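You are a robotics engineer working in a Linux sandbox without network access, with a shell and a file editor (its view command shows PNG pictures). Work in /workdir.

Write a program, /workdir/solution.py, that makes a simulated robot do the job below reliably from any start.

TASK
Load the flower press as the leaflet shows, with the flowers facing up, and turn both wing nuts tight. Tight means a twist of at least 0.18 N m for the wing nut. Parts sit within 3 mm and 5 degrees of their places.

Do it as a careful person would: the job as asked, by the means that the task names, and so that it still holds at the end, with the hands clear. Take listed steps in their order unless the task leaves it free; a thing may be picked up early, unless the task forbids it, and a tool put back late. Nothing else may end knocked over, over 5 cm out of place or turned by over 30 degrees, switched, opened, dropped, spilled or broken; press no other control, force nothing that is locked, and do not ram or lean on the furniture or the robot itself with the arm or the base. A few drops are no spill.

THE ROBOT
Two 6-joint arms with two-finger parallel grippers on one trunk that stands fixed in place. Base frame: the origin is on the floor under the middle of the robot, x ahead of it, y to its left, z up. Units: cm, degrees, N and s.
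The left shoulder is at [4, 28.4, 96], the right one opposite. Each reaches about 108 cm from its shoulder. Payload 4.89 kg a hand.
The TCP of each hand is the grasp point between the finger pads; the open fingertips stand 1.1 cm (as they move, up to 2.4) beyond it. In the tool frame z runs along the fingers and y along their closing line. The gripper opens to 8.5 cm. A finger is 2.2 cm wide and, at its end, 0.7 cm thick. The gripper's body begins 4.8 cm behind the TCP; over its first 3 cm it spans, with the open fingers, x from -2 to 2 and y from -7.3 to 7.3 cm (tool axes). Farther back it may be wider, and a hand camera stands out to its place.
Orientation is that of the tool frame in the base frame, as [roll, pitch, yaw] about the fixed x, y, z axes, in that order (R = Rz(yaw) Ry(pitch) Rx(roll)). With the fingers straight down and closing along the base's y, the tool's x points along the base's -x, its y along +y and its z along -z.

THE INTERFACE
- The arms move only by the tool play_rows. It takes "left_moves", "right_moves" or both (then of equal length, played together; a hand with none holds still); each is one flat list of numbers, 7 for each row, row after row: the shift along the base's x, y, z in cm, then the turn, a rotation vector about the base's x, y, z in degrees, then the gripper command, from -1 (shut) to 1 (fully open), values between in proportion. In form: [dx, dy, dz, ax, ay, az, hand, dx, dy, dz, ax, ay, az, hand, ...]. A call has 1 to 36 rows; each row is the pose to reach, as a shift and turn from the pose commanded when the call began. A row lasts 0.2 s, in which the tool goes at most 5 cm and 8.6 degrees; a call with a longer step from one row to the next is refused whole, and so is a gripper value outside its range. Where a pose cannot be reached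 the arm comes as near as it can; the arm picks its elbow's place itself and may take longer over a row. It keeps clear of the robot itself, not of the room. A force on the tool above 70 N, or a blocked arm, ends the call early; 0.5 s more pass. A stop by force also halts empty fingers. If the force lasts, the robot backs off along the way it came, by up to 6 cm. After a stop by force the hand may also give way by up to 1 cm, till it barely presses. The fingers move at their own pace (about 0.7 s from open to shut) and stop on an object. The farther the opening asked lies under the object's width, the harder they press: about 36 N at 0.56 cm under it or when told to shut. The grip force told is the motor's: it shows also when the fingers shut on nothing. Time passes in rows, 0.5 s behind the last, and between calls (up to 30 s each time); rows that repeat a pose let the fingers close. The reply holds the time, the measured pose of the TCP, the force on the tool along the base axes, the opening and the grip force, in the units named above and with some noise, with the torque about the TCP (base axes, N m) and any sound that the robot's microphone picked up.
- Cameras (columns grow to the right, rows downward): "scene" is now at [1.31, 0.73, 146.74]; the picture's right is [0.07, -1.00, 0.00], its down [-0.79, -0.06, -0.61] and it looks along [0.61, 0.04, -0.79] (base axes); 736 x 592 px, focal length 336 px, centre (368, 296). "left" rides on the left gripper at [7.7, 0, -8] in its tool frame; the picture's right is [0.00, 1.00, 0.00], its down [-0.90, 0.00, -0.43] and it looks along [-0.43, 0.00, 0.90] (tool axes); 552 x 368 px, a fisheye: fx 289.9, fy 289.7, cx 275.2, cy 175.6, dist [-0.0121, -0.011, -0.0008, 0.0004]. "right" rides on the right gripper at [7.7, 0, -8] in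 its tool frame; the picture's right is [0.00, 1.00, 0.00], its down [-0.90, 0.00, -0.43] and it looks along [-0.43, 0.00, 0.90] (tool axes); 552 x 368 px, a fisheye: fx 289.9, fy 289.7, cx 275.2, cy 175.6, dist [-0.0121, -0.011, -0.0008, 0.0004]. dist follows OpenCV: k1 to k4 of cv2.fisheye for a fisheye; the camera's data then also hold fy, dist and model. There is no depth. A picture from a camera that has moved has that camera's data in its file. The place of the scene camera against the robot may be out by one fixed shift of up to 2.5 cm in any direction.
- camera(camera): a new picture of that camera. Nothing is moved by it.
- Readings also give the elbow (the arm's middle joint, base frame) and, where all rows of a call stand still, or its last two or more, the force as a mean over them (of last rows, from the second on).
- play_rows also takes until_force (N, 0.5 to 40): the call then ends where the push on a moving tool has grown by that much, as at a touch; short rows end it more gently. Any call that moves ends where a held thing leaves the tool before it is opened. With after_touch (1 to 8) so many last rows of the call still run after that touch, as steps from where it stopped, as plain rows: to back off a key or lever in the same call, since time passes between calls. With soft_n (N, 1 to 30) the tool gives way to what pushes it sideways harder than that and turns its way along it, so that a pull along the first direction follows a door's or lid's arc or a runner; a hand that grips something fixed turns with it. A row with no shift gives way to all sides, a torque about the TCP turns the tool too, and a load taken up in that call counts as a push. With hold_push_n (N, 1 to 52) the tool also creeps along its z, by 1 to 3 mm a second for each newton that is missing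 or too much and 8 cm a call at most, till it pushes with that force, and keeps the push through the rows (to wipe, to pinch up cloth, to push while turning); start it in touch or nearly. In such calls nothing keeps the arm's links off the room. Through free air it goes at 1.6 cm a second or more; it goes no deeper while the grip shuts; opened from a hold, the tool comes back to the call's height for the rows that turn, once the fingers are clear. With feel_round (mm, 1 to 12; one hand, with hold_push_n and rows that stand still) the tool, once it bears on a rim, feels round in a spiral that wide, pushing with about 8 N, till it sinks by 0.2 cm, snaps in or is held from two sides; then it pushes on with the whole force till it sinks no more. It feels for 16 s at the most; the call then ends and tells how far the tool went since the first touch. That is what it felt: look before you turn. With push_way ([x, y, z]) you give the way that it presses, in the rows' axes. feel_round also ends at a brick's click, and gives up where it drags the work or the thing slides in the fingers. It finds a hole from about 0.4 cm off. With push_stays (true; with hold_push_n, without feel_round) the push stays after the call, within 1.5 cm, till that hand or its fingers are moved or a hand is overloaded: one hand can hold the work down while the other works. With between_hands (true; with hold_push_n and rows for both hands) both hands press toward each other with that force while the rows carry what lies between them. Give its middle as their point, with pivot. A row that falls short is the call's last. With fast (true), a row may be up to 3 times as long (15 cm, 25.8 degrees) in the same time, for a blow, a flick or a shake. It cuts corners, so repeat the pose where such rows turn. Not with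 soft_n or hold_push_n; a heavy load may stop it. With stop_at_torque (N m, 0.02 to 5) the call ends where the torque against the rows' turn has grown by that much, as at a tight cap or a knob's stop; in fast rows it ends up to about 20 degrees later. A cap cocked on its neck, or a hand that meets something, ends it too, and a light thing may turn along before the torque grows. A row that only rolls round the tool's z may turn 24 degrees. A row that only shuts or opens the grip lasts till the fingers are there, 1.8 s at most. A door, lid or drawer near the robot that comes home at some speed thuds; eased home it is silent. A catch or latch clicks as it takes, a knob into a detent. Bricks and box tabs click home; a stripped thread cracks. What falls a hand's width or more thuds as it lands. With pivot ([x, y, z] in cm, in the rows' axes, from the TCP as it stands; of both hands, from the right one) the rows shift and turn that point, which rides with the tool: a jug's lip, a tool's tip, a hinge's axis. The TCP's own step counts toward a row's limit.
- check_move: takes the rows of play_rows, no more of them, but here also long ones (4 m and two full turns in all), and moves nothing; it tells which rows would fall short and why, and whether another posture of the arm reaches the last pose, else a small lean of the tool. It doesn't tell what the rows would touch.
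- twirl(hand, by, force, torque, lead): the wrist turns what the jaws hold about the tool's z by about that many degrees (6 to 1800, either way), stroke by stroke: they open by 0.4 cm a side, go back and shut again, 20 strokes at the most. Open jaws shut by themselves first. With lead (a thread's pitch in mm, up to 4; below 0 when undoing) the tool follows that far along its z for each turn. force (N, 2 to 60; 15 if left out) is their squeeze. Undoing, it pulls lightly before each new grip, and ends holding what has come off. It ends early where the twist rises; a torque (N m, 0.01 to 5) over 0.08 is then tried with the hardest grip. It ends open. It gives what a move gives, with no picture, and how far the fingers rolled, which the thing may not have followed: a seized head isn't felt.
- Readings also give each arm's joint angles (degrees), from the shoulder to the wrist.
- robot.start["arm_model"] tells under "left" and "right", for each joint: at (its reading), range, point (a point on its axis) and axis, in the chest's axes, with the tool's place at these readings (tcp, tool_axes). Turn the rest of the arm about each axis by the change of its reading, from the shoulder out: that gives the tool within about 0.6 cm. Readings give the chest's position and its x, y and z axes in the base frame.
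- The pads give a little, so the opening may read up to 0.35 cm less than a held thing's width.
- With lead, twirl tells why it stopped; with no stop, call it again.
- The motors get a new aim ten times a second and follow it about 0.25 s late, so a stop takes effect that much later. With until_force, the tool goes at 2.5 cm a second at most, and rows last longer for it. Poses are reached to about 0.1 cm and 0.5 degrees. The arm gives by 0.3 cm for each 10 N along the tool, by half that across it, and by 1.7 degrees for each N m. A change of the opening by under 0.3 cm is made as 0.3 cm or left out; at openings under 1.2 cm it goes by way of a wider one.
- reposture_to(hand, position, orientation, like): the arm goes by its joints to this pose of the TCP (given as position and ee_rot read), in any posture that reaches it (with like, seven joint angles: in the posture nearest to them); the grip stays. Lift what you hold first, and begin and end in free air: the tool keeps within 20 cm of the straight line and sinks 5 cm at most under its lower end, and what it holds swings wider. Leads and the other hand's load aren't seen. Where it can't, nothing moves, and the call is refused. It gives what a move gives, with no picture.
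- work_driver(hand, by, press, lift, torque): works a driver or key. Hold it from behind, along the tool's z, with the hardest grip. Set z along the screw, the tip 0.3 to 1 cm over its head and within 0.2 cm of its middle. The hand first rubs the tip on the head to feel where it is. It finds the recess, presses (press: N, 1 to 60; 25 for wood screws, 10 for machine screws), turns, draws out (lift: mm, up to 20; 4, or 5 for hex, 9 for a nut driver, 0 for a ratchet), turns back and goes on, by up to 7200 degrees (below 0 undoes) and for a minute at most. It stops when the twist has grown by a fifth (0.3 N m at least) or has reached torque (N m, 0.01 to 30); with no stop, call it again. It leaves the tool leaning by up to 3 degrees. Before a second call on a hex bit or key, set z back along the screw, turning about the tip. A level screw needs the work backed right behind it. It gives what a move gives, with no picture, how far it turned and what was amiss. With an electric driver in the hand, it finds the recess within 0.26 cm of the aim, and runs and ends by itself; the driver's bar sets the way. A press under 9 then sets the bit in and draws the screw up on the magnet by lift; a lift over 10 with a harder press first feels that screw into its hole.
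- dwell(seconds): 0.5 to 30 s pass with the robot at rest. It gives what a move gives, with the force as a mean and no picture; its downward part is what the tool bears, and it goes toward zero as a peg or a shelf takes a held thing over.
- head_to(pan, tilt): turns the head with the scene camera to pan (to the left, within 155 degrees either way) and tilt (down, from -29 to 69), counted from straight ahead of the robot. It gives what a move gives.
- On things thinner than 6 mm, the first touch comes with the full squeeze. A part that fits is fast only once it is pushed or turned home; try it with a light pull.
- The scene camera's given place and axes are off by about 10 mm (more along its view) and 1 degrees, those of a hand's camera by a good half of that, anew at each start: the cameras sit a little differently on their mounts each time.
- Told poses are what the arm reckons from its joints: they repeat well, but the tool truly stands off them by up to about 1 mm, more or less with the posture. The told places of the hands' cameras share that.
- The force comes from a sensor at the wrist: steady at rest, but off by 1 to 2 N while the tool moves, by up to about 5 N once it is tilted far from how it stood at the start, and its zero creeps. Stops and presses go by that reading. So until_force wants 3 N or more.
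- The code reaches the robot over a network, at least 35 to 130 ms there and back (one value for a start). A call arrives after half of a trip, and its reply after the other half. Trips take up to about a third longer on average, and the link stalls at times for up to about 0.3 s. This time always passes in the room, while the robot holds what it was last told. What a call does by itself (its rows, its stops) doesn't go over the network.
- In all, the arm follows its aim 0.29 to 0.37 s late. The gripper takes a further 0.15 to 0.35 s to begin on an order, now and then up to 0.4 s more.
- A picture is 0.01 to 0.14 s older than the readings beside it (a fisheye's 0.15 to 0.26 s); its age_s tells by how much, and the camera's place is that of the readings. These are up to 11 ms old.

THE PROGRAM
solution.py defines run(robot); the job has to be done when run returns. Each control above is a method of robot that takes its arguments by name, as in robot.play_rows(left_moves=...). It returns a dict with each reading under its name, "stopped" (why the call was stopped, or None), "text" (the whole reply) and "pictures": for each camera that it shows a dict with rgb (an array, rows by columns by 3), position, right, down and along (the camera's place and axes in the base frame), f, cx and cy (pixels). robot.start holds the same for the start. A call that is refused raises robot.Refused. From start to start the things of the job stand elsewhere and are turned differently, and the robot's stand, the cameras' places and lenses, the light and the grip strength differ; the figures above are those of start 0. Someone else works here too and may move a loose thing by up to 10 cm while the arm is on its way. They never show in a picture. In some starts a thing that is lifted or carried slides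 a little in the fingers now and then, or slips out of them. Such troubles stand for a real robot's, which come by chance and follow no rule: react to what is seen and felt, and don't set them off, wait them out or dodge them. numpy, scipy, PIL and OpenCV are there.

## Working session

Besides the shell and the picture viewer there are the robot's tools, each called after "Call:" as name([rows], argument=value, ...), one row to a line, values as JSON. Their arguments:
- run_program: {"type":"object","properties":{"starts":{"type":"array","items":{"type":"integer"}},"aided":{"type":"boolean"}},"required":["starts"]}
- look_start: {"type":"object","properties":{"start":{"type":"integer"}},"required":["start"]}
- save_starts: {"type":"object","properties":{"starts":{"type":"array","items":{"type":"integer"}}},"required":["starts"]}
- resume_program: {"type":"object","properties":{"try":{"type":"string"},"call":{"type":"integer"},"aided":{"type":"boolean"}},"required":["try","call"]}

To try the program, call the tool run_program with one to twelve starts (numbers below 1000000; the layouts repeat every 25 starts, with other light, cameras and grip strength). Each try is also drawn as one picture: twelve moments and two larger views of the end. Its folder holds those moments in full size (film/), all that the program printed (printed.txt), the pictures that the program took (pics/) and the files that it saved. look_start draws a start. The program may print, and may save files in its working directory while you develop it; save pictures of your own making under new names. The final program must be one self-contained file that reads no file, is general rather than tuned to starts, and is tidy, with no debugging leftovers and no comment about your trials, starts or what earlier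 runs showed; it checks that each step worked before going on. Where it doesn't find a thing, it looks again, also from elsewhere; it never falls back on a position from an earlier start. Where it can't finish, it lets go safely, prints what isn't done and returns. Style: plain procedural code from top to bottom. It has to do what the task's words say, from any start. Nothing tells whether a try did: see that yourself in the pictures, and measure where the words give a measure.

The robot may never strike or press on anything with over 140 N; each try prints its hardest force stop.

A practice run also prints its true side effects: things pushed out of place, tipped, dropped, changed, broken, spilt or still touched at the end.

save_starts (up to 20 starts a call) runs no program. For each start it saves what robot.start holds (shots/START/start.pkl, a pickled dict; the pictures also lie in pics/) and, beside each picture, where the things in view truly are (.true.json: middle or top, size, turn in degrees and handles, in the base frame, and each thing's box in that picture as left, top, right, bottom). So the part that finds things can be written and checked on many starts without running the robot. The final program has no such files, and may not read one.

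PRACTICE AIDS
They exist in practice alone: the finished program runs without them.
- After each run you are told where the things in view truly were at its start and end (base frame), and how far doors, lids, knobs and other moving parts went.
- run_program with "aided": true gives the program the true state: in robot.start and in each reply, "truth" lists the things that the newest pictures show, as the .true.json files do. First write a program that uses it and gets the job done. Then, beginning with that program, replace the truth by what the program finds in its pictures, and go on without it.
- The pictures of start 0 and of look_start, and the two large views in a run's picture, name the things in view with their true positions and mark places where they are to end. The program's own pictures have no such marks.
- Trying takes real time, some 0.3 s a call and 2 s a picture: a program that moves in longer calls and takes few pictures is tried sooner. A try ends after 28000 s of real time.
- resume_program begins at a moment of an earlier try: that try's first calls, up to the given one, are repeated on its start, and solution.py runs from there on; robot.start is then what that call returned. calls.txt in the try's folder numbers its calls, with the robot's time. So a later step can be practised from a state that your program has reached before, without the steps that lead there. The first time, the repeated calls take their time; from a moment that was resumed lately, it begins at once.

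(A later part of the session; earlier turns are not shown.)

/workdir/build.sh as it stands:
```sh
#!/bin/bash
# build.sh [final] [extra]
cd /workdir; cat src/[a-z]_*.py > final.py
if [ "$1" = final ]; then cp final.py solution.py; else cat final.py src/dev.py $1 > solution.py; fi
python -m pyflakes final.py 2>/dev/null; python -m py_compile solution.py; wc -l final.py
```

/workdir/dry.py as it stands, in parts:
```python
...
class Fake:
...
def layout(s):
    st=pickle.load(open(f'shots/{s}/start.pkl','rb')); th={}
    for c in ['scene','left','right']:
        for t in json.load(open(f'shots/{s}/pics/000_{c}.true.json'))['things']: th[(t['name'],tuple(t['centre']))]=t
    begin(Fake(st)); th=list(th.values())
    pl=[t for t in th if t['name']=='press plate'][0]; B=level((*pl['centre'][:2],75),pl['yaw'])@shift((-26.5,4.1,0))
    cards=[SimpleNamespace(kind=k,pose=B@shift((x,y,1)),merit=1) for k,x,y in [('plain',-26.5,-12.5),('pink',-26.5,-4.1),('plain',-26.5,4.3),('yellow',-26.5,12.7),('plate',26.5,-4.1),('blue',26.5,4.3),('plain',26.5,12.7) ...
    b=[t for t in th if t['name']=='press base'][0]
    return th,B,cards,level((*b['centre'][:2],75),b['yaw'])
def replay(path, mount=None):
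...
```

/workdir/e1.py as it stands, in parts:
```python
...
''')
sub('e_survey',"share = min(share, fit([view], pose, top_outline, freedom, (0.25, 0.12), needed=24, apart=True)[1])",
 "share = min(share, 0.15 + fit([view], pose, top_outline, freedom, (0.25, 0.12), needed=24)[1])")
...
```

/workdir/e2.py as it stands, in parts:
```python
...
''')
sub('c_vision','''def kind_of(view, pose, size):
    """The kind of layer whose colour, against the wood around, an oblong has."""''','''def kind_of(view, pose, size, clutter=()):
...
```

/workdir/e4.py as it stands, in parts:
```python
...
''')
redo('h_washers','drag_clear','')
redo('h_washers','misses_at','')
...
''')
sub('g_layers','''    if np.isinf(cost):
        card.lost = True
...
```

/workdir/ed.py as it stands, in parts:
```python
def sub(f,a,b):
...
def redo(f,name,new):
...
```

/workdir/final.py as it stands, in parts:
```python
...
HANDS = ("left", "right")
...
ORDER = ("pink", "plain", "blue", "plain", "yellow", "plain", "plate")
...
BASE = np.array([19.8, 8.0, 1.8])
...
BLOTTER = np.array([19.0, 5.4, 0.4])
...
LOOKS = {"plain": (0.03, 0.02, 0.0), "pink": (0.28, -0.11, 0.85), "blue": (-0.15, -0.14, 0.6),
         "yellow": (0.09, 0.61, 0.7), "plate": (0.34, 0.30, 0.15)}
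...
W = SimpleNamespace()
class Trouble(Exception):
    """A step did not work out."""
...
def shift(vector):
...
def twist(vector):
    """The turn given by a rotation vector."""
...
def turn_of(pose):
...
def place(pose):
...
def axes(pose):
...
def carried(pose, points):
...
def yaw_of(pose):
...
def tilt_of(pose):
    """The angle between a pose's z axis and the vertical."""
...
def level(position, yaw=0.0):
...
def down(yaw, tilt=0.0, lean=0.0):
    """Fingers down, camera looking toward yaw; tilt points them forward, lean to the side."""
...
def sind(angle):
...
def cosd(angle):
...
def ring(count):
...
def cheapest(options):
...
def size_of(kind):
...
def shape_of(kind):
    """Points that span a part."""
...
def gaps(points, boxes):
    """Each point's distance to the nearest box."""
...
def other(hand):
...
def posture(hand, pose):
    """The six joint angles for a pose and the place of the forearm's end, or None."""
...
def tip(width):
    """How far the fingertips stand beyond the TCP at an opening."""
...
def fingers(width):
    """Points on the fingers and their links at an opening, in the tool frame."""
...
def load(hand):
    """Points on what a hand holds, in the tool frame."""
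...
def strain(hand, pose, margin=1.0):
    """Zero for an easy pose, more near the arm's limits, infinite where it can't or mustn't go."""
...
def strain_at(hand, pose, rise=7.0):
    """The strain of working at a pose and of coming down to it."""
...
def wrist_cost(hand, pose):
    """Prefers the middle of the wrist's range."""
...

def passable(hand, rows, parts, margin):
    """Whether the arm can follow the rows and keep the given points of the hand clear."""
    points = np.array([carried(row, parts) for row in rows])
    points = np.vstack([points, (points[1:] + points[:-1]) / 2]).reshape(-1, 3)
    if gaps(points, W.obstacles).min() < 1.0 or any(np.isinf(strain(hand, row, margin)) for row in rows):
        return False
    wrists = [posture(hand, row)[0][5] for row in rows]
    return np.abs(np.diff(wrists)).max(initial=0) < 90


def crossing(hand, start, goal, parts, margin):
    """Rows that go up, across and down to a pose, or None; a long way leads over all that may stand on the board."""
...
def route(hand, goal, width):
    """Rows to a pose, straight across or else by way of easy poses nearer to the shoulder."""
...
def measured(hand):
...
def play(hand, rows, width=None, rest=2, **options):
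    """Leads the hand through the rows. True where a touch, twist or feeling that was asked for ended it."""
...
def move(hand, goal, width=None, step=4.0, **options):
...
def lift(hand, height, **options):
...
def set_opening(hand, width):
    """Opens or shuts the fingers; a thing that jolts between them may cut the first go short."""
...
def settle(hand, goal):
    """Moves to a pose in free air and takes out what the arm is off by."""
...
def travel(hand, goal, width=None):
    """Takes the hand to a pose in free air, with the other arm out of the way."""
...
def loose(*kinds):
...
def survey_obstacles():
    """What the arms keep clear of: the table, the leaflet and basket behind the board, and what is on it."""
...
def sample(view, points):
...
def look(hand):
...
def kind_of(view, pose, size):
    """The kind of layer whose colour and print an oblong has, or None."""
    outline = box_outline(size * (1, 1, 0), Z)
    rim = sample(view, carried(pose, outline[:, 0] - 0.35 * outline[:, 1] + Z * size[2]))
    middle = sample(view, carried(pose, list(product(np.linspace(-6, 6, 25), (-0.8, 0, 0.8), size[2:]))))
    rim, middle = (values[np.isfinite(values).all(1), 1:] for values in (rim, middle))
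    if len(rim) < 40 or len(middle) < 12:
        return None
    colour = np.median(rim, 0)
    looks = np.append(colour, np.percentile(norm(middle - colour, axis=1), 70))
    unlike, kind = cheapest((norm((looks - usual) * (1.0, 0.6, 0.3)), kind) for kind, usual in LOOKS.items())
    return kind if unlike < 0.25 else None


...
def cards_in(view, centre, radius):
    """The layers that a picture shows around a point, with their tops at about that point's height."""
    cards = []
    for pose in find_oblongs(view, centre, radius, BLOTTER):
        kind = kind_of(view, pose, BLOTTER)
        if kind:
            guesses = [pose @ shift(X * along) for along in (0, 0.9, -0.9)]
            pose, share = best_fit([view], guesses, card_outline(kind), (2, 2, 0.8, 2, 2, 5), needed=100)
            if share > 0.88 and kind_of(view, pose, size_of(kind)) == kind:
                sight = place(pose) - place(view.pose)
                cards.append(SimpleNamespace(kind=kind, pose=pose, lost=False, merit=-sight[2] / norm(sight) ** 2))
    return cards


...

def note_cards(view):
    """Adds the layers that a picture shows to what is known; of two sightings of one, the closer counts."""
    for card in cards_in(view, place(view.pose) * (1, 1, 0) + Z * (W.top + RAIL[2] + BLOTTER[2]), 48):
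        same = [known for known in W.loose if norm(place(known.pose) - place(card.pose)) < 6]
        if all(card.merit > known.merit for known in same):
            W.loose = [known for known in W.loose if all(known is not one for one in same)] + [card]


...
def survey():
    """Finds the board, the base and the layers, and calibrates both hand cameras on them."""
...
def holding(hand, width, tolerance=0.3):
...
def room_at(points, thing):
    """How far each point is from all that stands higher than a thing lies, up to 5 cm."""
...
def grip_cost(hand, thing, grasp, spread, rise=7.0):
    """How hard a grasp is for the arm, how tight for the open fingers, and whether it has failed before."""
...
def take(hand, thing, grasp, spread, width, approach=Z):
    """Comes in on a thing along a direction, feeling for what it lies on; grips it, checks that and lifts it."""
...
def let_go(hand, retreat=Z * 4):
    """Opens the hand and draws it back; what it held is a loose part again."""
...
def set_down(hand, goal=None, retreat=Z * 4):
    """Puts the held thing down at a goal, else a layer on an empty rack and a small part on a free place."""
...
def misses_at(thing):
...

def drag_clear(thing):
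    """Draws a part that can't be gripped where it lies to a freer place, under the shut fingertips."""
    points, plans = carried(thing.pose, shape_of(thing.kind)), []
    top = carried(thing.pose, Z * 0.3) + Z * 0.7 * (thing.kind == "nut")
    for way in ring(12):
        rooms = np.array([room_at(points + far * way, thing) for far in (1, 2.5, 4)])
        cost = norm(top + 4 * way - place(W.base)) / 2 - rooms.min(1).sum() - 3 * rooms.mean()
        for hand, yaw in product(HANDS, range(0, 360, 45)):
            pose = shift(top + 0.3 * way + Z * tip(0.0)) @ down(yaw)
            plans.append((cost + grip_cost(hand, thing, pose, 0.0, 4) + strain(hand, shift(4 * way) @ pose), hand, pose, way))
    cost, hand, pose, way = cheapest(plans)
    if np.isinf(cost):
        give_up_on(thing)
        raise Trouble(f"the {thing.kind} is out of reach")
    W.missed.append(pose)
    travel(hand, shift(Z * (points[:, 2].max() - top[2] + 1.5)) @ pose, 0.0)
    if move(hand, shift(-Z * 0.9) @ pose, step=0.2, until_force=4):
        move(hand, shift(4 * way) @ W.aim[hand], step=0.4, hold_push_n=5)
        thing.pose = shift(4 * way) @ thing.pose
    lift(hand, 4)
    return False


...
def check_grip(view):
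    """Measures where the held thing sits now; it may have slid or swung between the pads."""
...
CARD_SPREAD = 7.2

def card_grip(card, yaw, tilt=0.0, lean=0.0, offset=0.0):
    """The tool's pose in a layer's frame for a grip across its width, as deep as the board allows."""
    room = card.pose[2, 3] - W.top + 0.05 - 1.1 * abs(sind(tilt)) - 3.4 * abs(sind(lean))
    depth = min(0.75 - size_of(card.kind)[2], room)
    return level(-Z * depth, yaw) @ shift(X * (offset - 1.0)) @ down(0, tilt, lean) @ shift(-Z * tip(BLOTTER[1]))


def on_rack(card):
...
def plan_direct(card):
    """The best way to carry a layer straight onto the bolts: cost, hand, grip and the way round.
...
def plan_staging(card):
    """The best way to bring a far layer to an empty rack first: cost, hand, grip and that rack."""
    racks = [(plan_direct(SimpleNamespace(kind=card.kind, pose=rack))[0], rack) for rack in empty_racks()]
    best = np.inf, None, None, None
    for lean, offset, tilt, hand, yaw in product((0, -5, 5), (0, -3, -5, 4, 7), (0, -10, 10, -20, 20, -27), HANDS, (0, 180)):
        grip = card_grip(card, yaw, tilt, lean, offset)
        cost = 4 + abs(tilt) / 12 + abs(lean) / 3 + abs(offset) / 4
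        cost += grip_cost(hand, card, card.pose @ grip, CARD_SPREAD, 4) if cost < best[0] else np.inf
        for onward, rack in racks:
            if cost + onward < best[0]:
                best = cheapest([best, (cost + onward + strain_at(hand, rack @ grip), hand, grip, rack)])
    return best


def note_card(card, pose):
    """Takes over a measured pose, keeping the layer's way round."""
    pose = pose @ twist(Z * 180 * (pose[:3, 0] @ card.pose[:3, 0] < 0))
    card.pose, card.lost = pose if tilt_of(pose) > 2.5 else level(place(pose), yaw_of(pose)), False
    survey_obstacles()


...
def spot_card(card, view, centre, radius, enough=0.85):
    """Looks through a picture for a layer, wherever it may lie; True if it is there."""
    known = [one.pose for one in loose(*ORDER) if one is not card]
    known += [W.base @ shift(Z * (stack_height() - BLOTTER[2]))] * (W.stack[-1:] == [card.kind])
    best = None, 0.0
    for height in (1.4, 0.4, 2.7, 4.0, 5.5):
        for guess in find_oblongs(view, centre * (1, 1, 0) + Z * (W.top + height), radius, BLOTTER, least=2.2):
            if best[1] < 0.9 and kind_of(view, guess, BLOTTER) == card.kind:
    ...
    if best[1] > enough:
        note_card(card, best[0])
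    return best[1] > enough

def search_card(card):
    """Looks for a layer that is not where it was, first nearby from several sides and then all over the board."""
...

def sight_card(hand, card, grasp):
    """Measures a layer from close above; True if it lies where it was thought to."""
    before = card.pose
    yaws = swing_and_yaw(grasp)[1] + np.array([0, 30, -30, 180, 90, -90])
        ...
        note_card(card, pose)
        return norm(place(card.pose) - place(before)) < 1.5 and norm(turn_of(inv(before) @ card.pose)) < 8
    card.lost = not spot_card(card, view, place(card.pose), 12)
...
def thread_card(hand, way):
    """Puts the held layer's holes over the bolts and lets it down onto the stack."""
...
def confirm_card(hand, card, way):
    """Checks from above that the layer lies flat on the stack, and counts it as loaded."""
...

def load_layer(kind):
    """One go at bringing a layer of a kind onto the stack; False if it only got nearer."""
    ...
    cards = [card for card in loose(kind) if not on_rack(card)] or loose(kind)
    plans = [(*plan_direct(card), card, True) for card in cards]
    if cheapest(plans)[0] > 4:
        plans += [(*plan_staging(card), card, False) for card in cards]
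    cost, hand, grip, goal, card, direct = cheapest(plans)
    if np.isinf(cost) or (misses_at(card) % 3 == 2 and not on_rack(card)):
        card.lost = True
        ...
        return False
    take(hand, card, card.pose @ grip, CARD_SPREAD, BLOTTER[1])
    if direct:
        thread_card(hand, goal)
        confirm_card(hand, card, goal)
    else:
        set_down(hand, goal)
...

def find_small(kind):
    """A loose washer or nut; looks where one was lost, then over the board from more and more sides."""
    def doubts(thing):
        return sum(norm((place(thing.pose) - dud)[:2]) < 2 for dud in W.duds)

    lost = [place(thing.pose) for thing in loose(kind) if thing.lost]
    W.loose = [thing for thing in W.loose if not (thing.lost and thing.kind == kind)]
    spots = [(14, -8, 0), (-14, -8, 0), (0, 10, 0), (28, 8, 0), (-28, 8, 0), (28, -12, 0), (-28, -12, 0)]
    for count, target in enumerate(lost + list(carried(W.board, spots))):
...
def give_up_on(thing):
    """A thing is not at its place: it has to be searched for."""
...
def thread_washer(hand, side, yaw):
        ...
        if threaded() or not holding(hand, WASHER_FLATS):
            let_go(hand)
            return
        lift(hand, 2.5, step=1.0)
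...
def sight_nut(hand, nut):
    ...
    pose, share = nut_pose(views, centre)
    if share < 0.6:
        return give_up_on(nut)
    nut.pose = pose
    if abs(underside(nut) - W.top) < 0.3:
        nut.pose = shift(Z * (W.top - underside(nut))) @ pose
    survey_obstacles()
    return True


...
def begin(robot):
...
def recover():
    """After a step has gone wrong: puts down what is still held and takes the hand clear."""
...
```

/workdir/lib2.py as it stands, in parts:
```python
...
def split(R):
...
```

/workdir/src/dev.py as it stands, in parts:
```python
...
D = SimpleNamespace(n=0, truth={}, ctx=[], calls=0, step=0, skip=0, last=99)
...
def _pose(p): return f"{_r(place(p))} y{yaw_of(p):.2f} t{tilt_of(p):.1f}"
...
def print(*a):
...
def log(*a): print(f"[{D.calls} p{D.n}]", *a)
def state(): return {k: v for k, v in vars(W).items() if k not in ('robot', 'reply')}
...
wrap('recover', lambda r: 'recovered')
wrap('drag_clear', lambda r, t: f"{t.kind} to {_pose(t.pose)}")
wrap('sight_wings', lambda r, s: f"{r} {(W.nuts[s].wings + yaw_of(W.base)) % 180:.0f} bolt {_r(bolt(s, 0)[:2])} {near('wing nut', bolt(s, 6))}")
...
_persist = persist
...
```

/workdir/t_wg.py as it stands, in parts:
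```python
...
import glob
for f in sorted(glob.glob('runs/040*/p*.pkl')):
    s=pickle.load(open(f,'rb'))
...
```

```bash
cd /workdir && for f in runs/04[01]_start*/log.txt; do awk -v F=${f:5:12} '/DROP (pink|plain|blue|yellow|plate)/{d=$0; n=1} n&&/spot_card.*True/{print F, d, "->", $(NF-4),$(NF-3),$(NF-2),$(NF-1),$NF; n=0} n&&/not in sight/{print F,d,"-> lost"; n=0} /CYCLE|END/{if(c)print "        ",$3,$4} /MODE c/{c=1}' $f; done | sed 's/\[[0-9]* p[0-9]*\] //' | cut -c1-130
```

```text
040_start212 DROP plain 0.61 [56.95, 12.87, 86.27] y-69.39 t6.7 -> T[57.0, 12.7, 76.7] y-69.0 t15
040_start212 DROP plain 0.62 [81.46, 7.02, 85.54] y1.14 t3.3 -> T[80.5, 4.7, 76.4] y8.0 t26
040_start213 DROP plain 0.9 [73.35, 2.3, 85.52] y20.86 t0.4 -> T[73.3, 2.3, 77.4] y21.0 t0
040_start213 DROP plain 0.39 [91.06, -6.03, 84.35] y-33.74 t0.5 -> T[90.6, -5.8, 76.2] y-34.0 t6
040_start214 DROP plain 0.07 [66.61, -57.78, 82.72] y-92.21 t2.7 -> T[66.6, -57.8, 76.3] y-92.0 t0
040_start215 DROP plate 0.22 [77.53, -10.55, 82.97] y-44.18 t0.6 -> T[77.8, -10.3, 76.4] y-44.0 t18
040_start216 DROP plain 0.77 [51.06, -28.11, 85.61] y-47.71 t6.6 -> T[51.4, -27.3, 77.7] y-44.0 t20
040_start218 DROP pink 0.19 [41.24, -16.76, 84.37] y-112.36 t1.7 -> T[41.3, -16.8, 76.3] y-112.0 t5
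040_start218 DROP yellow 1.0 [48.3, -38.81, 86.01] y-129.09 t0.6 -> T[48.6, -38.8, 78.6] y-128.0 t0
040_start220 DROP pink 0.03 [44.16, 19.66, 83.03] y-49.17 t4.1 -> T[44.1, 19.7, 76.2] y-50.0 t0
040_start221 DROP plain 0.9 [63.76, 13.77, 85.57] y20.76 t0.4 -> T[64.0, 13.2, 77.4] y10.0 t0
040_start221 DROP plain 0.39 [86.26, -1.47, 84.43] y-33.64 t0.5 -> T[85.9, -1.2, 75.8] y-35.0 t4
040_start222 DROP plain 0.11 [99.33, -10.49, 84.19] y-32.93 t1.0 -> T[99.2, -10.2, 76.3] y-30.0 t0
         CYCLE 1
041_start225 DROP pink [56.86, -0.73, 82.9] y-3.62 t10.4 -> T[56.8, -1.0, 76.7] y-6.0 t11
         CYCLE 1
041_start225 DROP pink [62.13, 0.1, 81.45] y9.78 t4.5 -> T[63.5, -1.3, 76.6] y-1.0 t21
         CYCLE 4
041_start225 DROP pink [66.47, 13.54, 85.52] y-13.80 t22.4 -> T[66.2, 13.7, 77.0] y-15.0 t0
         CYCLE 1
041_start225 DROP pink [72.09, 6.0, 83.01] y19.25 t8.9 -> T[71.9, 6.2, 78.7] y17.0 t33
         CYCLE 1
041_start225 DROP pink [66.64, 12.42, 82.67] y36.79 t36.5 -> T[67.9, 12.1, 77.0] y16.0 t0
         CYCLE 1
041_start225 DROP pink [59.86, 19.11, 85.54] y21.11 t5.7 -> T[59.7, 18.6, 76.8] y23.0 t2
         CYCLE 1
041_start225 DROP pink [58.91, 16.57, 82.18] y70.32 t10.3 -> T[58.9, 16.7, 76.1] y69.0 t8
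         CYCLE 1
041_start225 DROP pink [63.58, 20.13, 83.09] y108.84 t15.5 -> T[63.3, 20.2, 76.9] y108.0 t2
         CYCLE 1
041_start225 DROP pink [73.08, 1.43, 83.62] y80.08 t10.5 -> T[73.9, 1.4, 75.2] y79.0 t0
         CYCLE 2
041_start225 DROP pink [65.46, 1.09, 84.4] y113.43 t8.0 -> lost
         END 10
         CYCLE 1
041_start227 DROP pink [45.61, 20.39, 83.46] y-64.37 t9.2 -> T[45.6, 20.4, 76.4] y-65.0 t4
         CYCLE 1
041_start227 DROP pink [41.51, 19.57, 82.23] y-55.62 t3.0 -> T[41.4, 19.6, 76.2] y-56.0 t10
         CYCLE 1
041_start227 DROP pink [68.97, 1.03, 81.38] y-99.99 t6.4 -> T[68.7, 1.1, 77.0] y-99.0 t0
         CYCLE 2
041_start227 DROP pink [78.16, -4.58, 82.52] y-36.25 t2.4 -> T[78.4, -3.3, 77.0] y-47.0 t0
         CYCLE 1
041_start227 DROP pink [69.97, -3.23, 81.81] y-1.63 t7.2 -> T[69.7, -3.2, 79.1] y-10.0 t61
         CYCLE 7
041_start227 DROP pink [87.8, -8.41, 85.89] y-71.62 t49.3 -> T[89.5, -9.8, 76.6] y-71.0 t0
         CYCLE 1
041_start227 DROP pink [88.13, -11.91, 85.25] y-109.28 t12.1 -> T[88.1, -11.6, 77.1] y-110.0 t3
         CYCLE 1
041_start227 DROP pink [70.62, -5.05, 82.37] y-91.73 t4.7 -> T[70.1, -4.8, 78.9] y-93.0 t65
         END 14
         CYCLE 1
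041_start229 DROP pink [57.23, 4.54, 83.04] y-3.65 t11.3 -> T[57.2, 4.5, 75.2] y-2.0 t0
         CYCLE 1
041_start229 DROP pink [62.26, 4.98, 80.73] y12.93 t9.8 -> T[62.3, 4.9, 76.2] y13.0 t6
         CYCLE 1
041_start229 DROP pink [64.31, 18.72, 86.13] y1.02 t6.0 -> T[64.2, 18.7, 79.2] y-3.0 t58
         CYCLE 10
041_start229 DROP pink [66.41, 19.63, 84.0] y31.82 t53.6 -> T[66.2, 19.4, 77.0] y41.0 t0
         CYCLE 1
041_start229 DROP pink [59.57, 23.27, 85.67] y46.23 t5.5 -> T[59.7, 23.6, 76.2] y45.0 t20
         END 14
         CYCLE 1
041_start230 DROP pink [66.05, 17.13, 83.42] y13.66 t6.9 -> T[65.7, 16.8, 76.8] y8.0 t3
         CYCLE 1
041_start230 DROP pink [71.19, 24.55, 83.95] y63.97 t3.4 -> T[70.8, 24.2, 77.1] y50.0 t0
         CYCLE 1
041_start230 DROP pink [72.96, 21.83, 81.56] y80.51 t5.5 -> T[77.1, 21.1, 76.7] y81.0 t147
         END 14
         CYCLE 1
041_start234 DROP pink [61.53, -31.39, 84.54] y-106.33 t10.1 -> T[61.7, -31.4, 77.0] y-106.0 t0
         CYCLE 1
041_start234 DROP pink [58.98, -27.03, 82.14] y-104.30 t5.5 -> T[58.9, -27.0, 77.0] y-104.0 t0
         CYCLE 1
041_start234 DROP pink [56.14, -28.13, 83.52] y-58.84 t11.1 -> T[55.8, -28.4, 79.1] y-61.0 t23
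         CYCLE 1
041_start234 DROP pink [52.41, -30.28, 83.63] y-87.77 t18.3 -> T[52.5, -30.3, 78.7] y-88.0 t21
         CYCLE 1
041_start234 DROP pink [64.57, -19.62, 85.26] y-66.60 t15.5 -> T[64.3, -18.9, 76.9] y-67.0 t2
         CYCLE 1
041_start234 DROP pink [64.6, -36.83, 84.24] y-87.36 t10.5 -> T[64.2, -37.2, 76.7] y-74.0 t10
         CYCLE 1
041_start234 DROP pink [62.98, -39.96, 85.82] y-36.30 t16.3 -> T[62.6, -39.5, 75.3] y-37.0 t0
         CYCLE 1
041_start234 DROP pink [59.72, -21.58, 85.07] y-93.20 t11.5 -> T[59.7, -22.0, 77.0] y-92.0 t2
         CYCLE 1
041_start234 DROP pink [54.99, -19.07, 83.36] y-136.40 t7.8 -> T[53.8, -18.2, 77.0] y-141.0 t2
         CYCLE 1
041_start234 DROP pink [60.24, -29.77, 82.29] y-101.98 t7.0 -> T[60.2, -29.7, 77.0] y-101.0 t0
         CYCLE 1
041_start234 DROP pink [50.97, -33.71, 82.79] y-77.67 t7.3 -> T[50.9, -33.5, 76.3] y-77.0 t7
         CYCLE 1
041_start234 DROP pink [50.84, -32.7, 84.79] y-80.03 t13.7 -> T[50.5, -32.9, 76.3] y-80.0 t7
         CYCLE 1
041_start234 DROP pink [66.11, -33.06, 84.68] y-88.83 t7.8 -> T[66.0, -33.3, 80.4] y-85.0 t33
         CYCLE 1
041_start234 DROP pink [60.29, -33.2, 85.74] y-134.68 t25.4 -> T[60.9, -32.6, 77.0] y-134.0 t11
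         CYCLE 1
041_start234 DROP pink [57.58, -31.03, 85.79] y177.85 t9.3 -> T[57.6, -30.9, 78.4] y178.0 t20
         CYCLE 1
041_start234 DROP pink [57.61, -27.36, 83.49] y173.39 t14.1 -> T[57.8, -26.5, 77.0] y179.0 t0
         CYCLE 2
041_start234 DROP pink [60.29, -23.01, 85.72] y-48.94 t0.9 -> T[60.3, -22.9, 77.0] y-48.0 t0
         CYCLE 1
041_start234 DROP pink [64.46, -20.0, 85.53] y-13.61 t4.0 -> T[64.2, -19.8, 76.2] y-11.0 t8
         CYCLE 2
041_start234 DROP pink [62.06, -22.98, 84.09] y-105.83 t3.9 -> T[62.1, -23.0, 77.0] y-105.0 t2
         CYCLE 1
041_start234 DROP pink [64.14, -34.29, 82.23] y-122.02 t9.3 -> T[62.9, -33.1, 77.1] y-106.0 t0
         CYCLE 1
041_start234 DROP pink [60.49, -30.92, 85.34] y-77.13 t12.1 -> T[60.5, -31.2, 77.0] y-77.0 t0
         CYCLE 1
041_start234 DROP pink [63.7, -28.98, 82.4] y-49.54 t10.0 -> T[63.1, -30.5, 77.1] y-67.0 t0
         CYCLE 1
041_start234 DROP pink [52.74, -28.01, 81.57] y-108.90 t7.1 -> T[53.7, -27.8, 77.0] y-121.0 t0
         CYCLE 1
041_start234 DROP pink [48.95, -36.04, 81.71] y-65.95 t8.4 -> T[49.3, -36.1, 76.3] y-66.0 t13
         CYCLE 1
041_start234 DROP pink [66.28, -33.46, 82.92] y-106.47 t4.1 -> T[66.2, -33.3, 80.4] y-110.0 t33
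         CYCLE 1
041_start234 DROP pink [65.78, -29.42, 85.97] y-54.62 t40.8 -> lost
         END 3
```

```bash
cd /workdir && cp -r src src_v5 && cat ed.py && cat > t_pr.py <<'E'
exec(open('dry.py').read())
import glob,collections
def contrast(view,pose,size):
    xs=np.linspace(-5,5,21)
    mid=sample(view,carried(pose,np.array(list(product(xs,(-0.8,0,0.8),size[2:]))))).reshape(21,3,3)
    rim=sample(view,carried(pose,np.array(list(product(xs,(-2.4,2.4),size[2:]))))).reshape(21,2,3)
    d=norm(mid-rim.mean(1,keepdims=True),axis=-1)
    return np.nanpercentile(d,70) if np.isfinite(d).sum()>20 else np.nan
res=collections.defaultdict(list)
for f in sorted(glob.glob('runs/040*/p*.pkl')+glob.glob('runs/041_start23[04]/p*.pkl')+glob.glob('runs/041_start225/p0[0-5]*.pkl')):
    s=pickle.load(open(f,'rb'))
    if not s['ctx'] or s['ctx'][-1] not in('sight_card','search_card'): continue
    v=replay(f)
    for t in v.truth:
        k={'press plate':'plate','press base':'base'}.get(t['name'],t['name'].split()[0])
        c=np.array(t['centre'])
        if norm((c-place(v.pose))[:2])>18: continue
        if k=='base' and not W.stack: res[k].append(contrast(v,level((*c[:2],75),t['yaw']),BASE))
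        if k in LOOKS and t['tilt']<8 or (k in LOOKS and t['tilt']>140):
            if norm((c-place(W.base))[:2])<1: continue
            res[k+'_'*(t['tilt']>90)].append(contrast(v,level(c-Z*size_of(k)[2]/2,t['yaw']),size_of(k)))
for k,v in res.items(): print(k,len(v),np.nanpercentile(v,[0,2,10,50,90,98,100]).round(2))
E
python t_pr.py 2>&1 | tail
```

```text
def sub(f,a,b):
    f='/workdir/src/'+f+'.py'; s=open(f).read(); assert s.count(a)==1,(f,a,s.count(a)); open(f,'w').write(s.replace(a,b))
def redo(f,name,new):
    import re
    f='/workdir/src/'+f+'.py'; s=open(f).read(); m=re.search(r'^def '+name+r'\(.*?(?=^\S|\Z)',s[:],re.S|re.M)
    m=re.search(r'^def '+name+r'\(.*\n(?:(?:[ \t].*)?\n)*',s,re.M); open(f,'w').write(s[:m.start()]+(new.strip('\n')+'\n\n\n' if new else '')+s[m.end():])
pink 72 [0.82 0.88 1.02 1.16 1.27 1.34 1.39]
plain 159 [0.01 0.01 0.01 0.02 0.09 0.12 0.15]
yellow 55 [0.67 0.7  0.74 0.85 0.91 0.93 0.95]
blue 37 [0.83 0.84 0.92 0.99 1.08 1.11 1.12]
plate 38 [0.58 0.58 0.65 0.75 0.79 0.82 0.86]
base 185 [0.08 0.08 0.09 0.13 0.6  0.76 0.99]
pink_ 94 [0.01 0.01 0.26 0.51 0.87 0.88 0.9 ]
```

```bash
cd /workdir && python - <<'E'
from ed import *
# A: a way out of a pose at the edge of the reach
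redo('b_arms','passable','''
def passable(hand, rows, parts, margin):
    """Whether the arm can follow the rows from where it is and keep the given points of the hand clear."""
    points = np.array([carried(row, parts) for row in rows])
    points = np.vstack([points, (points[1:] + points[:-1]) / 2]).reshape(-1, 3)
    rows = [row for row in rows if not np.allclose(row, W.aim[hand])]
    if gaps(points, W.obstacles).min() < 1.0 or any(np.isinf(strain(hand, row, margin)) for row in rows):
        return False
    wrists = [posture(hand, row)[0][5] for row in rows]
    return np.abs(np.diff(wrists)).max(initial=0) < 90
''')
sub('z_run',"        let_go(hand)\n","        let_go(hand, Z * np.clip(W.top + 12 - W.aim[hand][2, 3], 0, 4))\n")

# B: shove
redo('f_grip','drag_clear','''
def shove(thing):
    """Moves a part that can't be gripped where it lies: the shut fingertips push it from behind, or draw it from above."""
    points, plans = carried(thing.pose, shape_of(thing.kind)), []
    middle = carried(thing.pose, Z * size_of(thing.kind)[2] / 2)
    heading = yaw_of(thing.pose if thing.kind in ORDER else W.base)
    for way in carried(twist(Z * heading), ring(4 if thing.kind in ORDER else 12)):
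        rooms = np.array([room_at(points + far * way, thing) for far in (1, 2.5, 4)])
        cost = norm(middle + 4 * way - place(W.base)) / 2 - rooms.min(1).sum() - 3 * rooms.mean()
        rear = points[((points - middle) @ way).argmin()]
        behind = (middle + ((rear - middle) @ way - 1.6) * way) * (1, 1, 0) + Z * max(W.top, rear[2] - 1.2)
        for (start, extra), hand, yaw in product(((behind, 0), (middle + 0.3 * way, 3), (middle + 0.75 * way, 4)),
                                                 HANDS, heading + np.arange(0, 360, 45)):
            pose = shift(start + Z * tip(0.0)) @ down(yaw)
            ease = grip_cost(hand, thing, pose, 0.0, 4) + grip_cost(hand, thing, shift(5 * way) @ pose, 0.0, 4) / 2
            plans.append((cost + extra + ease, hand, pose, way))
    cost, hand, pose, way = cheapest(plans)
    if np.isinf(cost):
        give_up_on(thing)
        raise Trouble(f"the {thing.kind} is out of reach")
    W.missed.append(pose)
    travel(hand, shift(Z * (points[:, 2].max() + tip(0.0) + 1.5 - pose[2, 3])) @ pose, 0.0)
    if move(hand, shift(-Z * 0.7) @ pose, step=0.2, until_force=4):
        move(hand, shift(5 * way) @ W.aim[hand], step=0.4, hold_push_n=4)
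    else:
        move(hand, shift(5 * way) @ W.aim[hand], step=0.4, until_force=15)
    thing.pose = shift(3 * way) @ thing.pose
    lift(hand, 4)
    return False
''')
import re,glob
for f in glob.glob('src/*.py'):
    s=open(f).read(); open(f,'w').write(s.replace('drag_clear','shove'))

# C: layers that lean sideways
redo('g_layers','card_grip','''
def roll_of(card):
    """How far a layer leans sideways, where that is too far for fingers square to it; else 0."""
    roll = np.degrees(np.arctan2(card.pose[2, 1], card.pose[2, 2]))
    return roll if abs(roll) > 9 else 0.0


def unrolled(card):
    """In a layer's frame, the frame that is level across it and lies at the height of its lower edge."""
    roll, (_, width, thick) = roll_of(card), size_of(card.kind)
    return shift(Z * thick / 2) @ twist(-X * roll) @ shift(-Z * (width * abs(sind(roll)) + thick * cosd(roll)) / 2)


def card_grip(card, yaw, tilt=0.0, lean=0.0, offset=0.0):
    """The tool's pose in a layer's frame for a grip across its width, as deep as the board allows."""
    room = (card.pose @ unrolled(card))[2, 3] - W.top + 0.05 - 1.1 * abs(sind(tilt)) - 3.4 * abs(sind(lean))
    depth = min(0.75 - size_of(card.kind)[2], room)
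    grip = level(-Z * depth, yaw) @ shift(X * (offset - 1.0)) @ down(0, tilt, lean) @ shift(-Z * tip(BLOTTER[1]))
    return unrolled(card) @ grip
''')
sub('g_layers','''                best = cheapest([best, (cost + onward + strain_at(hand, rack @ grip), hand, grip, rack)])''',
'''                goal = rack @ inv(unrolled(card))
                best = cheapest([best, (cost + onward + strain_at(hand, goal @ grip), hand, grip, goal)])''')
sub('g_layers','"""The best way to bring a far layer to an empty rack first: cost, hand, grip and that rack."""','"""The best way to bring a far or leaning layer to an empty rack first: cost, hand, grip and its pose there."""')

# E: blank side up
sub('c_vision','''    unlike, kind = cheapest((norm((looks - usual) * (1.0, 0.6, 0.3)), kind) for kind, usual in LOOKS.items())
    return kind if unlike < 0.25 else None
''','''    unlike, kind = cheapest((norm((looks - usual) * (1.0, 0.6, 0.2)), kind) for kind, usual in LOOKS.items())
    return kind if unlike < 0.25 else None


def blank(view, pose, size):
    """Whether a layer shows no print: its middle looks like its margins."""
    face = sample(view, carried(pose, list(product(np.linspace(-5, 5, 21), (-2.4, 2.4, -0.8, 0, 0.8), size[2:]))))
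    face = face.reshape(21, 5, 3)
    contrast = norm(face[:, 2:] - face[:, :2].mean(1, keepdims=True), axis=-1)
    return np.isfinite(contrast).sum() > 30 and np.nanpercentile(contrast, 70) < 0.33
''')
sub('e_survey',"pose=pose, lost=False, merit","pose=pose, lost=False, overturned=False,\n                                             merit")
redo('g_layers','note_card','''
def note_card(card, view, pose):
    """Takes over a measured pose, keeping the layer's way round."""
    pose = pose @ twist(Z * 180 * (pose[:3, 0] @ card.pose[:3, 0] < 0))
    card.pose, card.lost = pose if tilt_of(pose) > 2.5 else level(place(pose), yaw_of(pose)), False
    card.overturned = card.kind != "plain" and blank(view, pose, size_of(card.kind))
    survey_obstacles()
''')
sub('g_layers',"note_card(card, best[0])","note_card(card, view, best[0])")
sub('g_layers',"        note_card(card, pose)\n","        note_card(card, view, pose)\n")
sub('g_layers','''def load_layer(kind):''','''def plan_handover(giver, card):
    """Where to hold a layer on edge between the arms: cost, its pose with the other face up, and the taker's grip."""
    back = shift(Z * size_of(card.kind)[2]) @ twist(X * 180)
    side, held_at = W.arm[giver].side, carried(inv(card.grip), Z * tip(BLOTTER[1]))[0]
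    aloft = SimpleNamespace(kind=card.kind, pose=shift(Z * 200))
    plans = []
    for ahead, high, heading, spin, yaw in product((48, 56), (30, 38), (-30, 30), range(0, 360, 45), (0, 180)):
        pose = level((ahead, 0, W.top + high), heading) @ twist(-X * 90 * side) @ twist(Z * spin)
        grip = card_grip(aloft, yaw, offset=1 + cosd(yaw) * (held_at - np.copysign(4.5, held_at)))
        poses = ((giver, pose @ inv(card.grip)), (other(giver), pose @ back @ grip))
        cost = sum(strain(hand, at @ shift(-Z * away)) + wrist_cost(hand, at) for hand, at in poses for away in (0, 10))
        plans.append((cost, pose, back, grip))
    return cheapest(plans)


def turn_over(giver):
    """Hands the held layer to the other hand, which takes it from its other face and lays it on a rack."""
    card, taker = W.held, other(giver)
    check_grip(look(giver))
    cost, pose, back, grip = plan_handover(giver, card)
    if np.isinf(cost):
        raise Trouble("the hands can't meet")
    travel(giver, pose @ inv(card.grip))
    settle(giver, pose @ inv(card.grip))
    grasp = pose @ back @ grip
    play(taker, route(taker, grasp @ shift(-Z * 10), CARD_SPREAD), CARD_SPREAD)
    try:
        settle(taker, grasp @ shift(-Z * 2.5))
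        if not move(taker, grasp, step=0.3, until_force=6):
            set_opening(taker, BLOTTER[1] - 0.8)
        if holding(taker, BLOTTER[1]):
            W.worker, card.grip = taker, inv(grip)
    finally:
        idle = other(W.worker)
        set_opening(idle, CARD_SPREAD)
        move(idle, W.aim[idle] @ shift(-Z * 10), step=2)
    card.lost = True
    set_down(W.worker)


def load_layer(kind):''')
sub('g_layers','''    plans = [(*plan_direct(card), card, True) for card in cards]
    if cheapest(plans)[0] > 4:''','''    plans = [(*plan_direct(card), card, True) for card in cards if not roll_of(card) and not card.overturned]
    if not plans or cheapest(plans)[0] > 4:''')
sub('g_layers','''    if np.isinf(cost) or (misses_at(card) % 3 == 2 and not on_rack(card)):''','''    roll = abs(roll_of(card))
    if np.isinf(cost) or roll > 42 or (misses_at(card) % 3 == 2 and not on_rack(card)):''')
sub('g_layers','''    take(hand, card, card.pose @ grip, CARD_SPREAD, BLOTTER[1])
    if direct:
        thread_card(hand, goal)
        confirm_card(hand, card, goal)
    else:''','''    take(hand, card, card.pose @ grip, CARD_SPREAD, BLOTTER[1] * cosd(roll) + size_of(kind)[2] * sind(roll))
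    if direct:
        thread_card(hand, goal)
        confirm_card(hand, card, goal)
    elif card.overturned and not roll:
        turn_over(hand)
    else:''')
sub('g_layers','''    """Measures a layer from close above; True if it lies where it was thought to."""
    before = card.pose''','''    """Measures a layer from close above; True if it lies where and as it was thought to."""
    before, overturned = card.pose, card.overturned''')
sub('g_layers','''        return norm(place(card.pose) - place(before)) < 1.5 and norm(turn_of(inv(before) @ card.pose)) < 8''',
'''        off = inv(before) @ card.pose
        return norm(place(off)) < 1.5 and norm(turn_of(off)) < 8 and card.overturned == overturned''')
E
grep -n "on_stack" src/*.py
```

```text
src/g_layers.py:32:def on_stack(card):
src/g_layers.py:213:        if on_stack(card):
```

```bash
cd /workdir && python - <<'E'
from ed import *
sub('g_layers','''    roll = abs(roll_of(card))
    if np.isinf(cost) or roll > 42 or''','''    if np.isinf(cost) or abs(roll_of(card)) > 42 or''')
sub('g_layers','''    take(hand, card, card.pose @ grip, CARD_SPREAD, BLOTTER[1] * cosd''','''    roll = abs(roll_of(card))
    take(hand, card, card.pose @ grip, CARD_SPREAD, BLOTTER[1] * cosd''')
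sub('i_nuts','''    if share < 0.6:
        return give_up_on(nut)
    nut.pose = pose
''','''    if share < 0.6:
        if share > 0.25 and doubts(nut):
            # Brass is there, but not as one free nut: it touches the other one or lies partly hidden.
            nut.pose = pose
            shove(nut)
        return give_up_on(nut)
    nut.pose = pose
''')
sub('h_washers','''    def doubts(thing):
        return sum(norm((place(thing.pose) - dud)[:2]) < 2 for dud in W.duds)

''','')
sub('h_washers','''def find_small(kind):''','''def doubts(thing):
    """How often a closer look has found nothing fit to take at a thing's place."""
    return sum(norm((place(thing.pose) - dud)[:2]) < 2 for dud in W.duds)


def find_small(kind):''')
E
./build.sh && cat > t_ho.py <<'E'
exec(open('dry.py').read())
import glob
n=0
for f in sorted(glob.glob('runs/040_start21[2-9]/w0[157]*.pkl')):
    st=pickle.load(open('shots/0/start.pkl','rb')); begin(Fake(st)); vars(W).update(pickle.load(open(f,'rb')))
    for h in HANDS:
        W.robot.state[h+'_position']=place(W.aim[h]).tolist(); W.robot.state[h+'_ee_rot']=Rotation.from_matrix(W.aim[h][:3,:3]).as_euler('xyz',degrees=True).tolist()
    W.reply=dict(W.robot.state)
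    card=W.loose[-1]; W.loose=[card]; survey_obstacles()
    cost,hand,grip,goal=plan_staging(card)
    travel(hand,shift(Z*3)@card.pose@grip); card.grip=inv(grip); W.held=card; card.width=5.4; W.loose=[]; W.spread=7.2; survey_obstacles()
    t0=time.time(); c,pose,back,g=plan_handover(hand,card)
    print(f[9:21],hand,round(c,1),place(pose),[posture(h,p)[0].round() .tolist() if np.isfinite(c) else None for h,p in ((hand,pose@inv(card.grip)),(other(hand),pose@back@g))],round(time.time()-t0,1))
    check_grip=lambda v:None; look=lambda h:None; holding=lambda *a:True
    try: turn_over(hand); print('   ok',W.worker,W.robot.rows,tilt_of(card.pose).round(1),on_rack(card))
    except Trouble as e: print('   ',e)
E
python t_ho.py
```

```text
2013 final.py
start212/w01 right 0.0 [ 56.          0.        104.9508553] [[6.0, 40.0, 68.0, 19.0, 24.0, 0.0], [10.0, 40.0, 121.0, 251.0, 40.0, 0.0]] 0.2
   ok left 170 0.0 True
start212/w05 right 0.0 [ 56.          0.        104.9508553] [[5.0, 40.0, 68.0, 19.0, 25.0, 0.0], [10.0, 40.0, 121.0, 251.0, 40.0, 0.0]] 0.1
   ok left 198 0.0 True
start213/w01 right 0.0 [ 56.           0.         104.96967993] [[5.0, 40.0, 68.0, 18.0, 25.0, 0.0], [10.0, 40.0, 121.0, 251.0, 40.0, 0.0]] 0.1
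   ok left 168 0.0 True
start213/w05 right 0.0 [ 56.           0.         104.96967993] [[5.0, 40.0, 68.0, 18.0, 25.0, 0.0], [10.0, 40.0, 121.0, 251.0, 40.0, 0.0]] 0.1
   ok left 201 0.0 True
start213/w07 right 0.0 [ 56.           0.         104.96967993] [[5.0, 40.0, 68.0, 18.0, 25.0, 0.0], [10.0, 40.0, 121.0, 251.0, 40.0, 0.0]] 0.1
   ok left 180 0.0 True
start214/w01 left 0.0 [ 56.          0.        104.9261945] [[9.0, 36.0, 122.0, 248.0, 39.0, -0.0], [6.0, 39.0, 67.0, 16.0, 24.0, 0.0]] 0.1
   ok right 193 0.0 True
start214/w05 left 0.0 [ 56.          0.        104.9261945] [[9.0, 36.0, 122.0, 248.0, 39.0, -0.0], [6.0, 39.0, 67.0, 16.0, 24.0, 0.0]] 0.1
   ok right 194 0.0 True
start214/w07 right 0.0 [ 56.          0.        112.9261945] [[8.0, 24.0, 122.0, 237.0, 38.0, 0.0], [6.0, 37.0, 59.0, 5.0, 24.0, 0.0]] 0.1
   ok left 164 0.0 True
start215/w01 left 0.0 [ 56.           0.         104.93987919] [[9.0, 36.0, 122.0, 248.0, 39.0, -0.0], [6.0, 39.0, 67.0, 16.0, 24.0, 0.0]] 0.1
   ok right 200 0.0 True
start215/w05 left 0.0 [ 56.           0.         104.93987919] [[9.0, 36.0, 122.0, 248.0, 39.0, -0.0], [6.0, 39.0, 67.0, 16.0, 24.0, 0.0]] 0.1
   ok right 173 0.0 True
start215/w07 right 0.0 [ 56.           0.         104.93987919] [[5.0, 40.0, 68.0, 18.0, 25.0, 0.0], [10.0, 40.0, 121.0, 251.0, 40.0, 0.0]] 0.1
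   ok left 204 0.0 True
start216/w01 right 0.0 [ 56.           0.         104.93084917] [[9.0, 36.0, 122.0, 248.0, 39.0, 0.0], [6.0, 39.0, 67.0, 16.0, 24.0, 0.0]] 0.1
   ok left 167 0.0 True
start216/w05 right 0.0 [ 56.           0.         112.93084917] [[8.0, 24.0, 122.0, 237.0, 38.0, 0.0], [6.0, 37.0, 59.0, 5.0, 24.0, 0.0]] 0.1
   ok left 167 0.0 True
start216/w07 right 0.0 [ 56.           0.         112.93084917] [[8.0, 24.0, 122.0, 237.0, 38.0, 0.0], [6.0, 37.0, 59.0, 5.0, 24.0, 0.0]] 0.1
   ok left 167 0.0 True
start217/w01 right 0.6 [ 56.           0.         104.94859376] [[9.0, 36.0, 121.0, 247.0, 39.0, -45.0], [5.0, 36.0, 73.0, 19.0, 25.0, -45.0]] 0.1
   ok left 187 0.0 True
start217/w05 right 0.6 [ 56.           0.         104.94859376] [[8.0, 35.0, 122.0, 248.0, 38.0, -45.0], [5.0, 36.0, 73.0, 19.0, 25.0, -45.0]] 0.1
   ok left 188 0.0 True
start217/w07 right 0.6 [ 56.           0.         104.94859376] [[8.0, 35.0, 122.0, 248.0, 38.0, -45.0], [5.0, 36.0, 73.0, 19.0, 25.0, -45.0]] 0.1
   ok left 188 0.0 True
start218/w01 right 0.6 [ 56.           0.         105.01448735] [[9.0, 36.0, 121.0, 247.0, 39.0, -45.0], [5.0, 36.0, 73.0, 19.0, 25.0, -45.0]] 0.1
   ok left 187 0.0 True
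start218/w05 right 0.6 [ 56.           0.         105.01448735] [[9.0, 36.0, 121.0, 247.0, 39.0, -45.0], [5.0, 36.0, 73.0, 19.0, 25.0, -45.0]] 0.1
   ok left 186 0.0 True
start218/w07 right 0.6 [ 56.           0.         105.01448735] [[8.0, 35.0, 122.0, 248.0, 38.0, -45.0], [5.0, 36.0, 73.0, 19.0, 25.0, -45.0]] 0.1
   ok left 181 0.0 True
start219/w01 right 1.2 [ 48.           0.         112.92421203] [[10.0, 18.0, 134.0, 242.0, 40.0, 0.0], [7.0, 25.0, 76.0, 12.0, 23.0, 0.0]] 0.1
   ok left 179 0.0 True
start219/w05 right 1.2 [ 48.           0.         112.92421203] [[10.0, 18.0, 134.0, 242.0, 40.0, 0.0], [7.0, 25.0, 76.0, 12.0, 23.0, 0.0]] 0.1
   ok left 180 0.0 True
start219/w07 right 1.2 [ 48.           0.         112.92421203] [[10.0, 18.0, 134.0, 242.0, 40.0, 0.0], [7.0, 25.0, 76.0, 12.0, 23.0, 0.0]] 0.1
   ok left 180 0.0 True<string>:404: UserWarning: Gimbal lock detected. Setting third angle to zero since it is not possible to uniquely determine all angles.
<string>:362: UserWarning: Gimbal lock detected. Setting third angle to zero since it is not possible to uniquely determine all angles.
<string>:1469: UserWarning: Gimbal lock detected. Setting third angle to zero since it is not possible to uniquely determine all angles.
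<string>:372: UserWarning: Gimbal lock detected. Setting third angle to zero since it is not possible to uniquely determine all angles.
```

```bash
cd /workdir && sed -i "s/wrap('drag_clear'/wrap('turn_over', lambda r, h: f'{h} -> {W.worker}'); wrap('shove'/" src/dev.py && sed -i "s/f\"{h} {c.kind} {r} {_pose(c.pose)} {near/f\"{h} {c.kind} {r} {'OVER ' * bool(c.overturned)}{_pose(c.pose)} {near/" src/dev.py && cat > x_stress2.py <<'E'
def release(hand,goals):
    thing=W.held
    for g in goals:
        for spin in (0,180) if thing.kind in ORDER else range(0,360,30):
            tool=g@twist(Z*spin)@inv(thing.grip) if thing.kind in ORDER else shift(place(g))@twist(Z*spin)@axes(measured(hand)@thing.grip)@inv(thing.grip)
            if np.isinf(strain_at(hand,tool,4)): continue
            if gaps(np.vstack([carried(tool,fingers(thing.width+1.3)),carried(tool,load(hand))]),W.obstacles).min()<0.3: continue
            try: rows=route(hand,tool,W.width[hand])
            except Trouble: continue
            play(hand,rows); log('DROP',thing.kind,_pose(inv(W.base)@W.aim[hand]@thing.grip)); w=W.width[hand]
            set_opening(hand,thing.width+1.2); lift(hand,5); set_opening(hand,w); D.cycles+=1
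            raise Trouble('dropped on purpose')
    raise Trouble('no drop place')
def beside(out,z):
    r=D.rng; s=r.choice([-1,1]); o=r.uniform(*out)
    if r.random()<.5: return W.base@level((s*(9.9+o),r.uniform(-4,4),z),90+r.uniform(-20,20))
    return W.base@level((r.uniform(-8,8),s*(4+o),z),r.uniform(-20,20))
_tc=thread_card
def thread_card(hand,way):
    if not D.on: return _tc(hand,way)
    if D.mode=='f':
        turn_over(hand); D.cycles+=1; raise Trouble('flipped on purpose')
    release(hand,(beside((0.5,2.3),D.rng.uniform(3,6)) for _ in range(60)))
def thread_washer(hand,*a): release(hand,(beside((1.1,2.0),D.rng.uniform(2.5,6)) for _ in range(60)))
def thread_nut(hand,*a):
    r=D.rng; others=loose('nut')
    if others and r.random()<.5: release(hand,(shift(place(others[0].pose)+Z*r.uniform(2.2,4)+2.8*ring(36)[r.integers(36)]) for _ in range(60)))
    release(hand,(beside((.9,2.0),r.uniform(2.5,5)) for _ in range(60)))
def _run(robot):
    begin(robot); seed=int(abs(robot.start['pictures']['scene']['position'][0])*1000); D.rng=np.random.default_rng(seed); D.cycles=0; t0=time.time()
    survey(); D.mode=mode=MODES[seed%len(MODES)]; log('MODE',mode); goes=0; last=0; D.on=False
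    n={'f':D.rng.choice([0,2]),'l':D.rng.choice([0,2,4]),'w':7,'n':7}[mode]
    for k in ORDER[:n]: _persist(load_layer,k)
    D.on=True
    step,arg={'w':(fit_washer,1),'n':(start_nut,1)}.get(mode) or (load_layer,D.rng.choice([ORDER[n],'plate']))
    while time.time()-t0<3000 and goes<14 and not (mode=='f' and D.cycles>2):
        goes+=1
        try: step(arg)
        except Trouble as e: print('Trying again:',e); recover()
        if D.cycles>last: log('CYCLE',goes); goes=0; last=D.cycles; W.missed=[]; W.duds=[]
    log('END',goes)
MODES='flnwlfn'
E
./build.sh x_stress2.py
```

```text
2013 final.py
```

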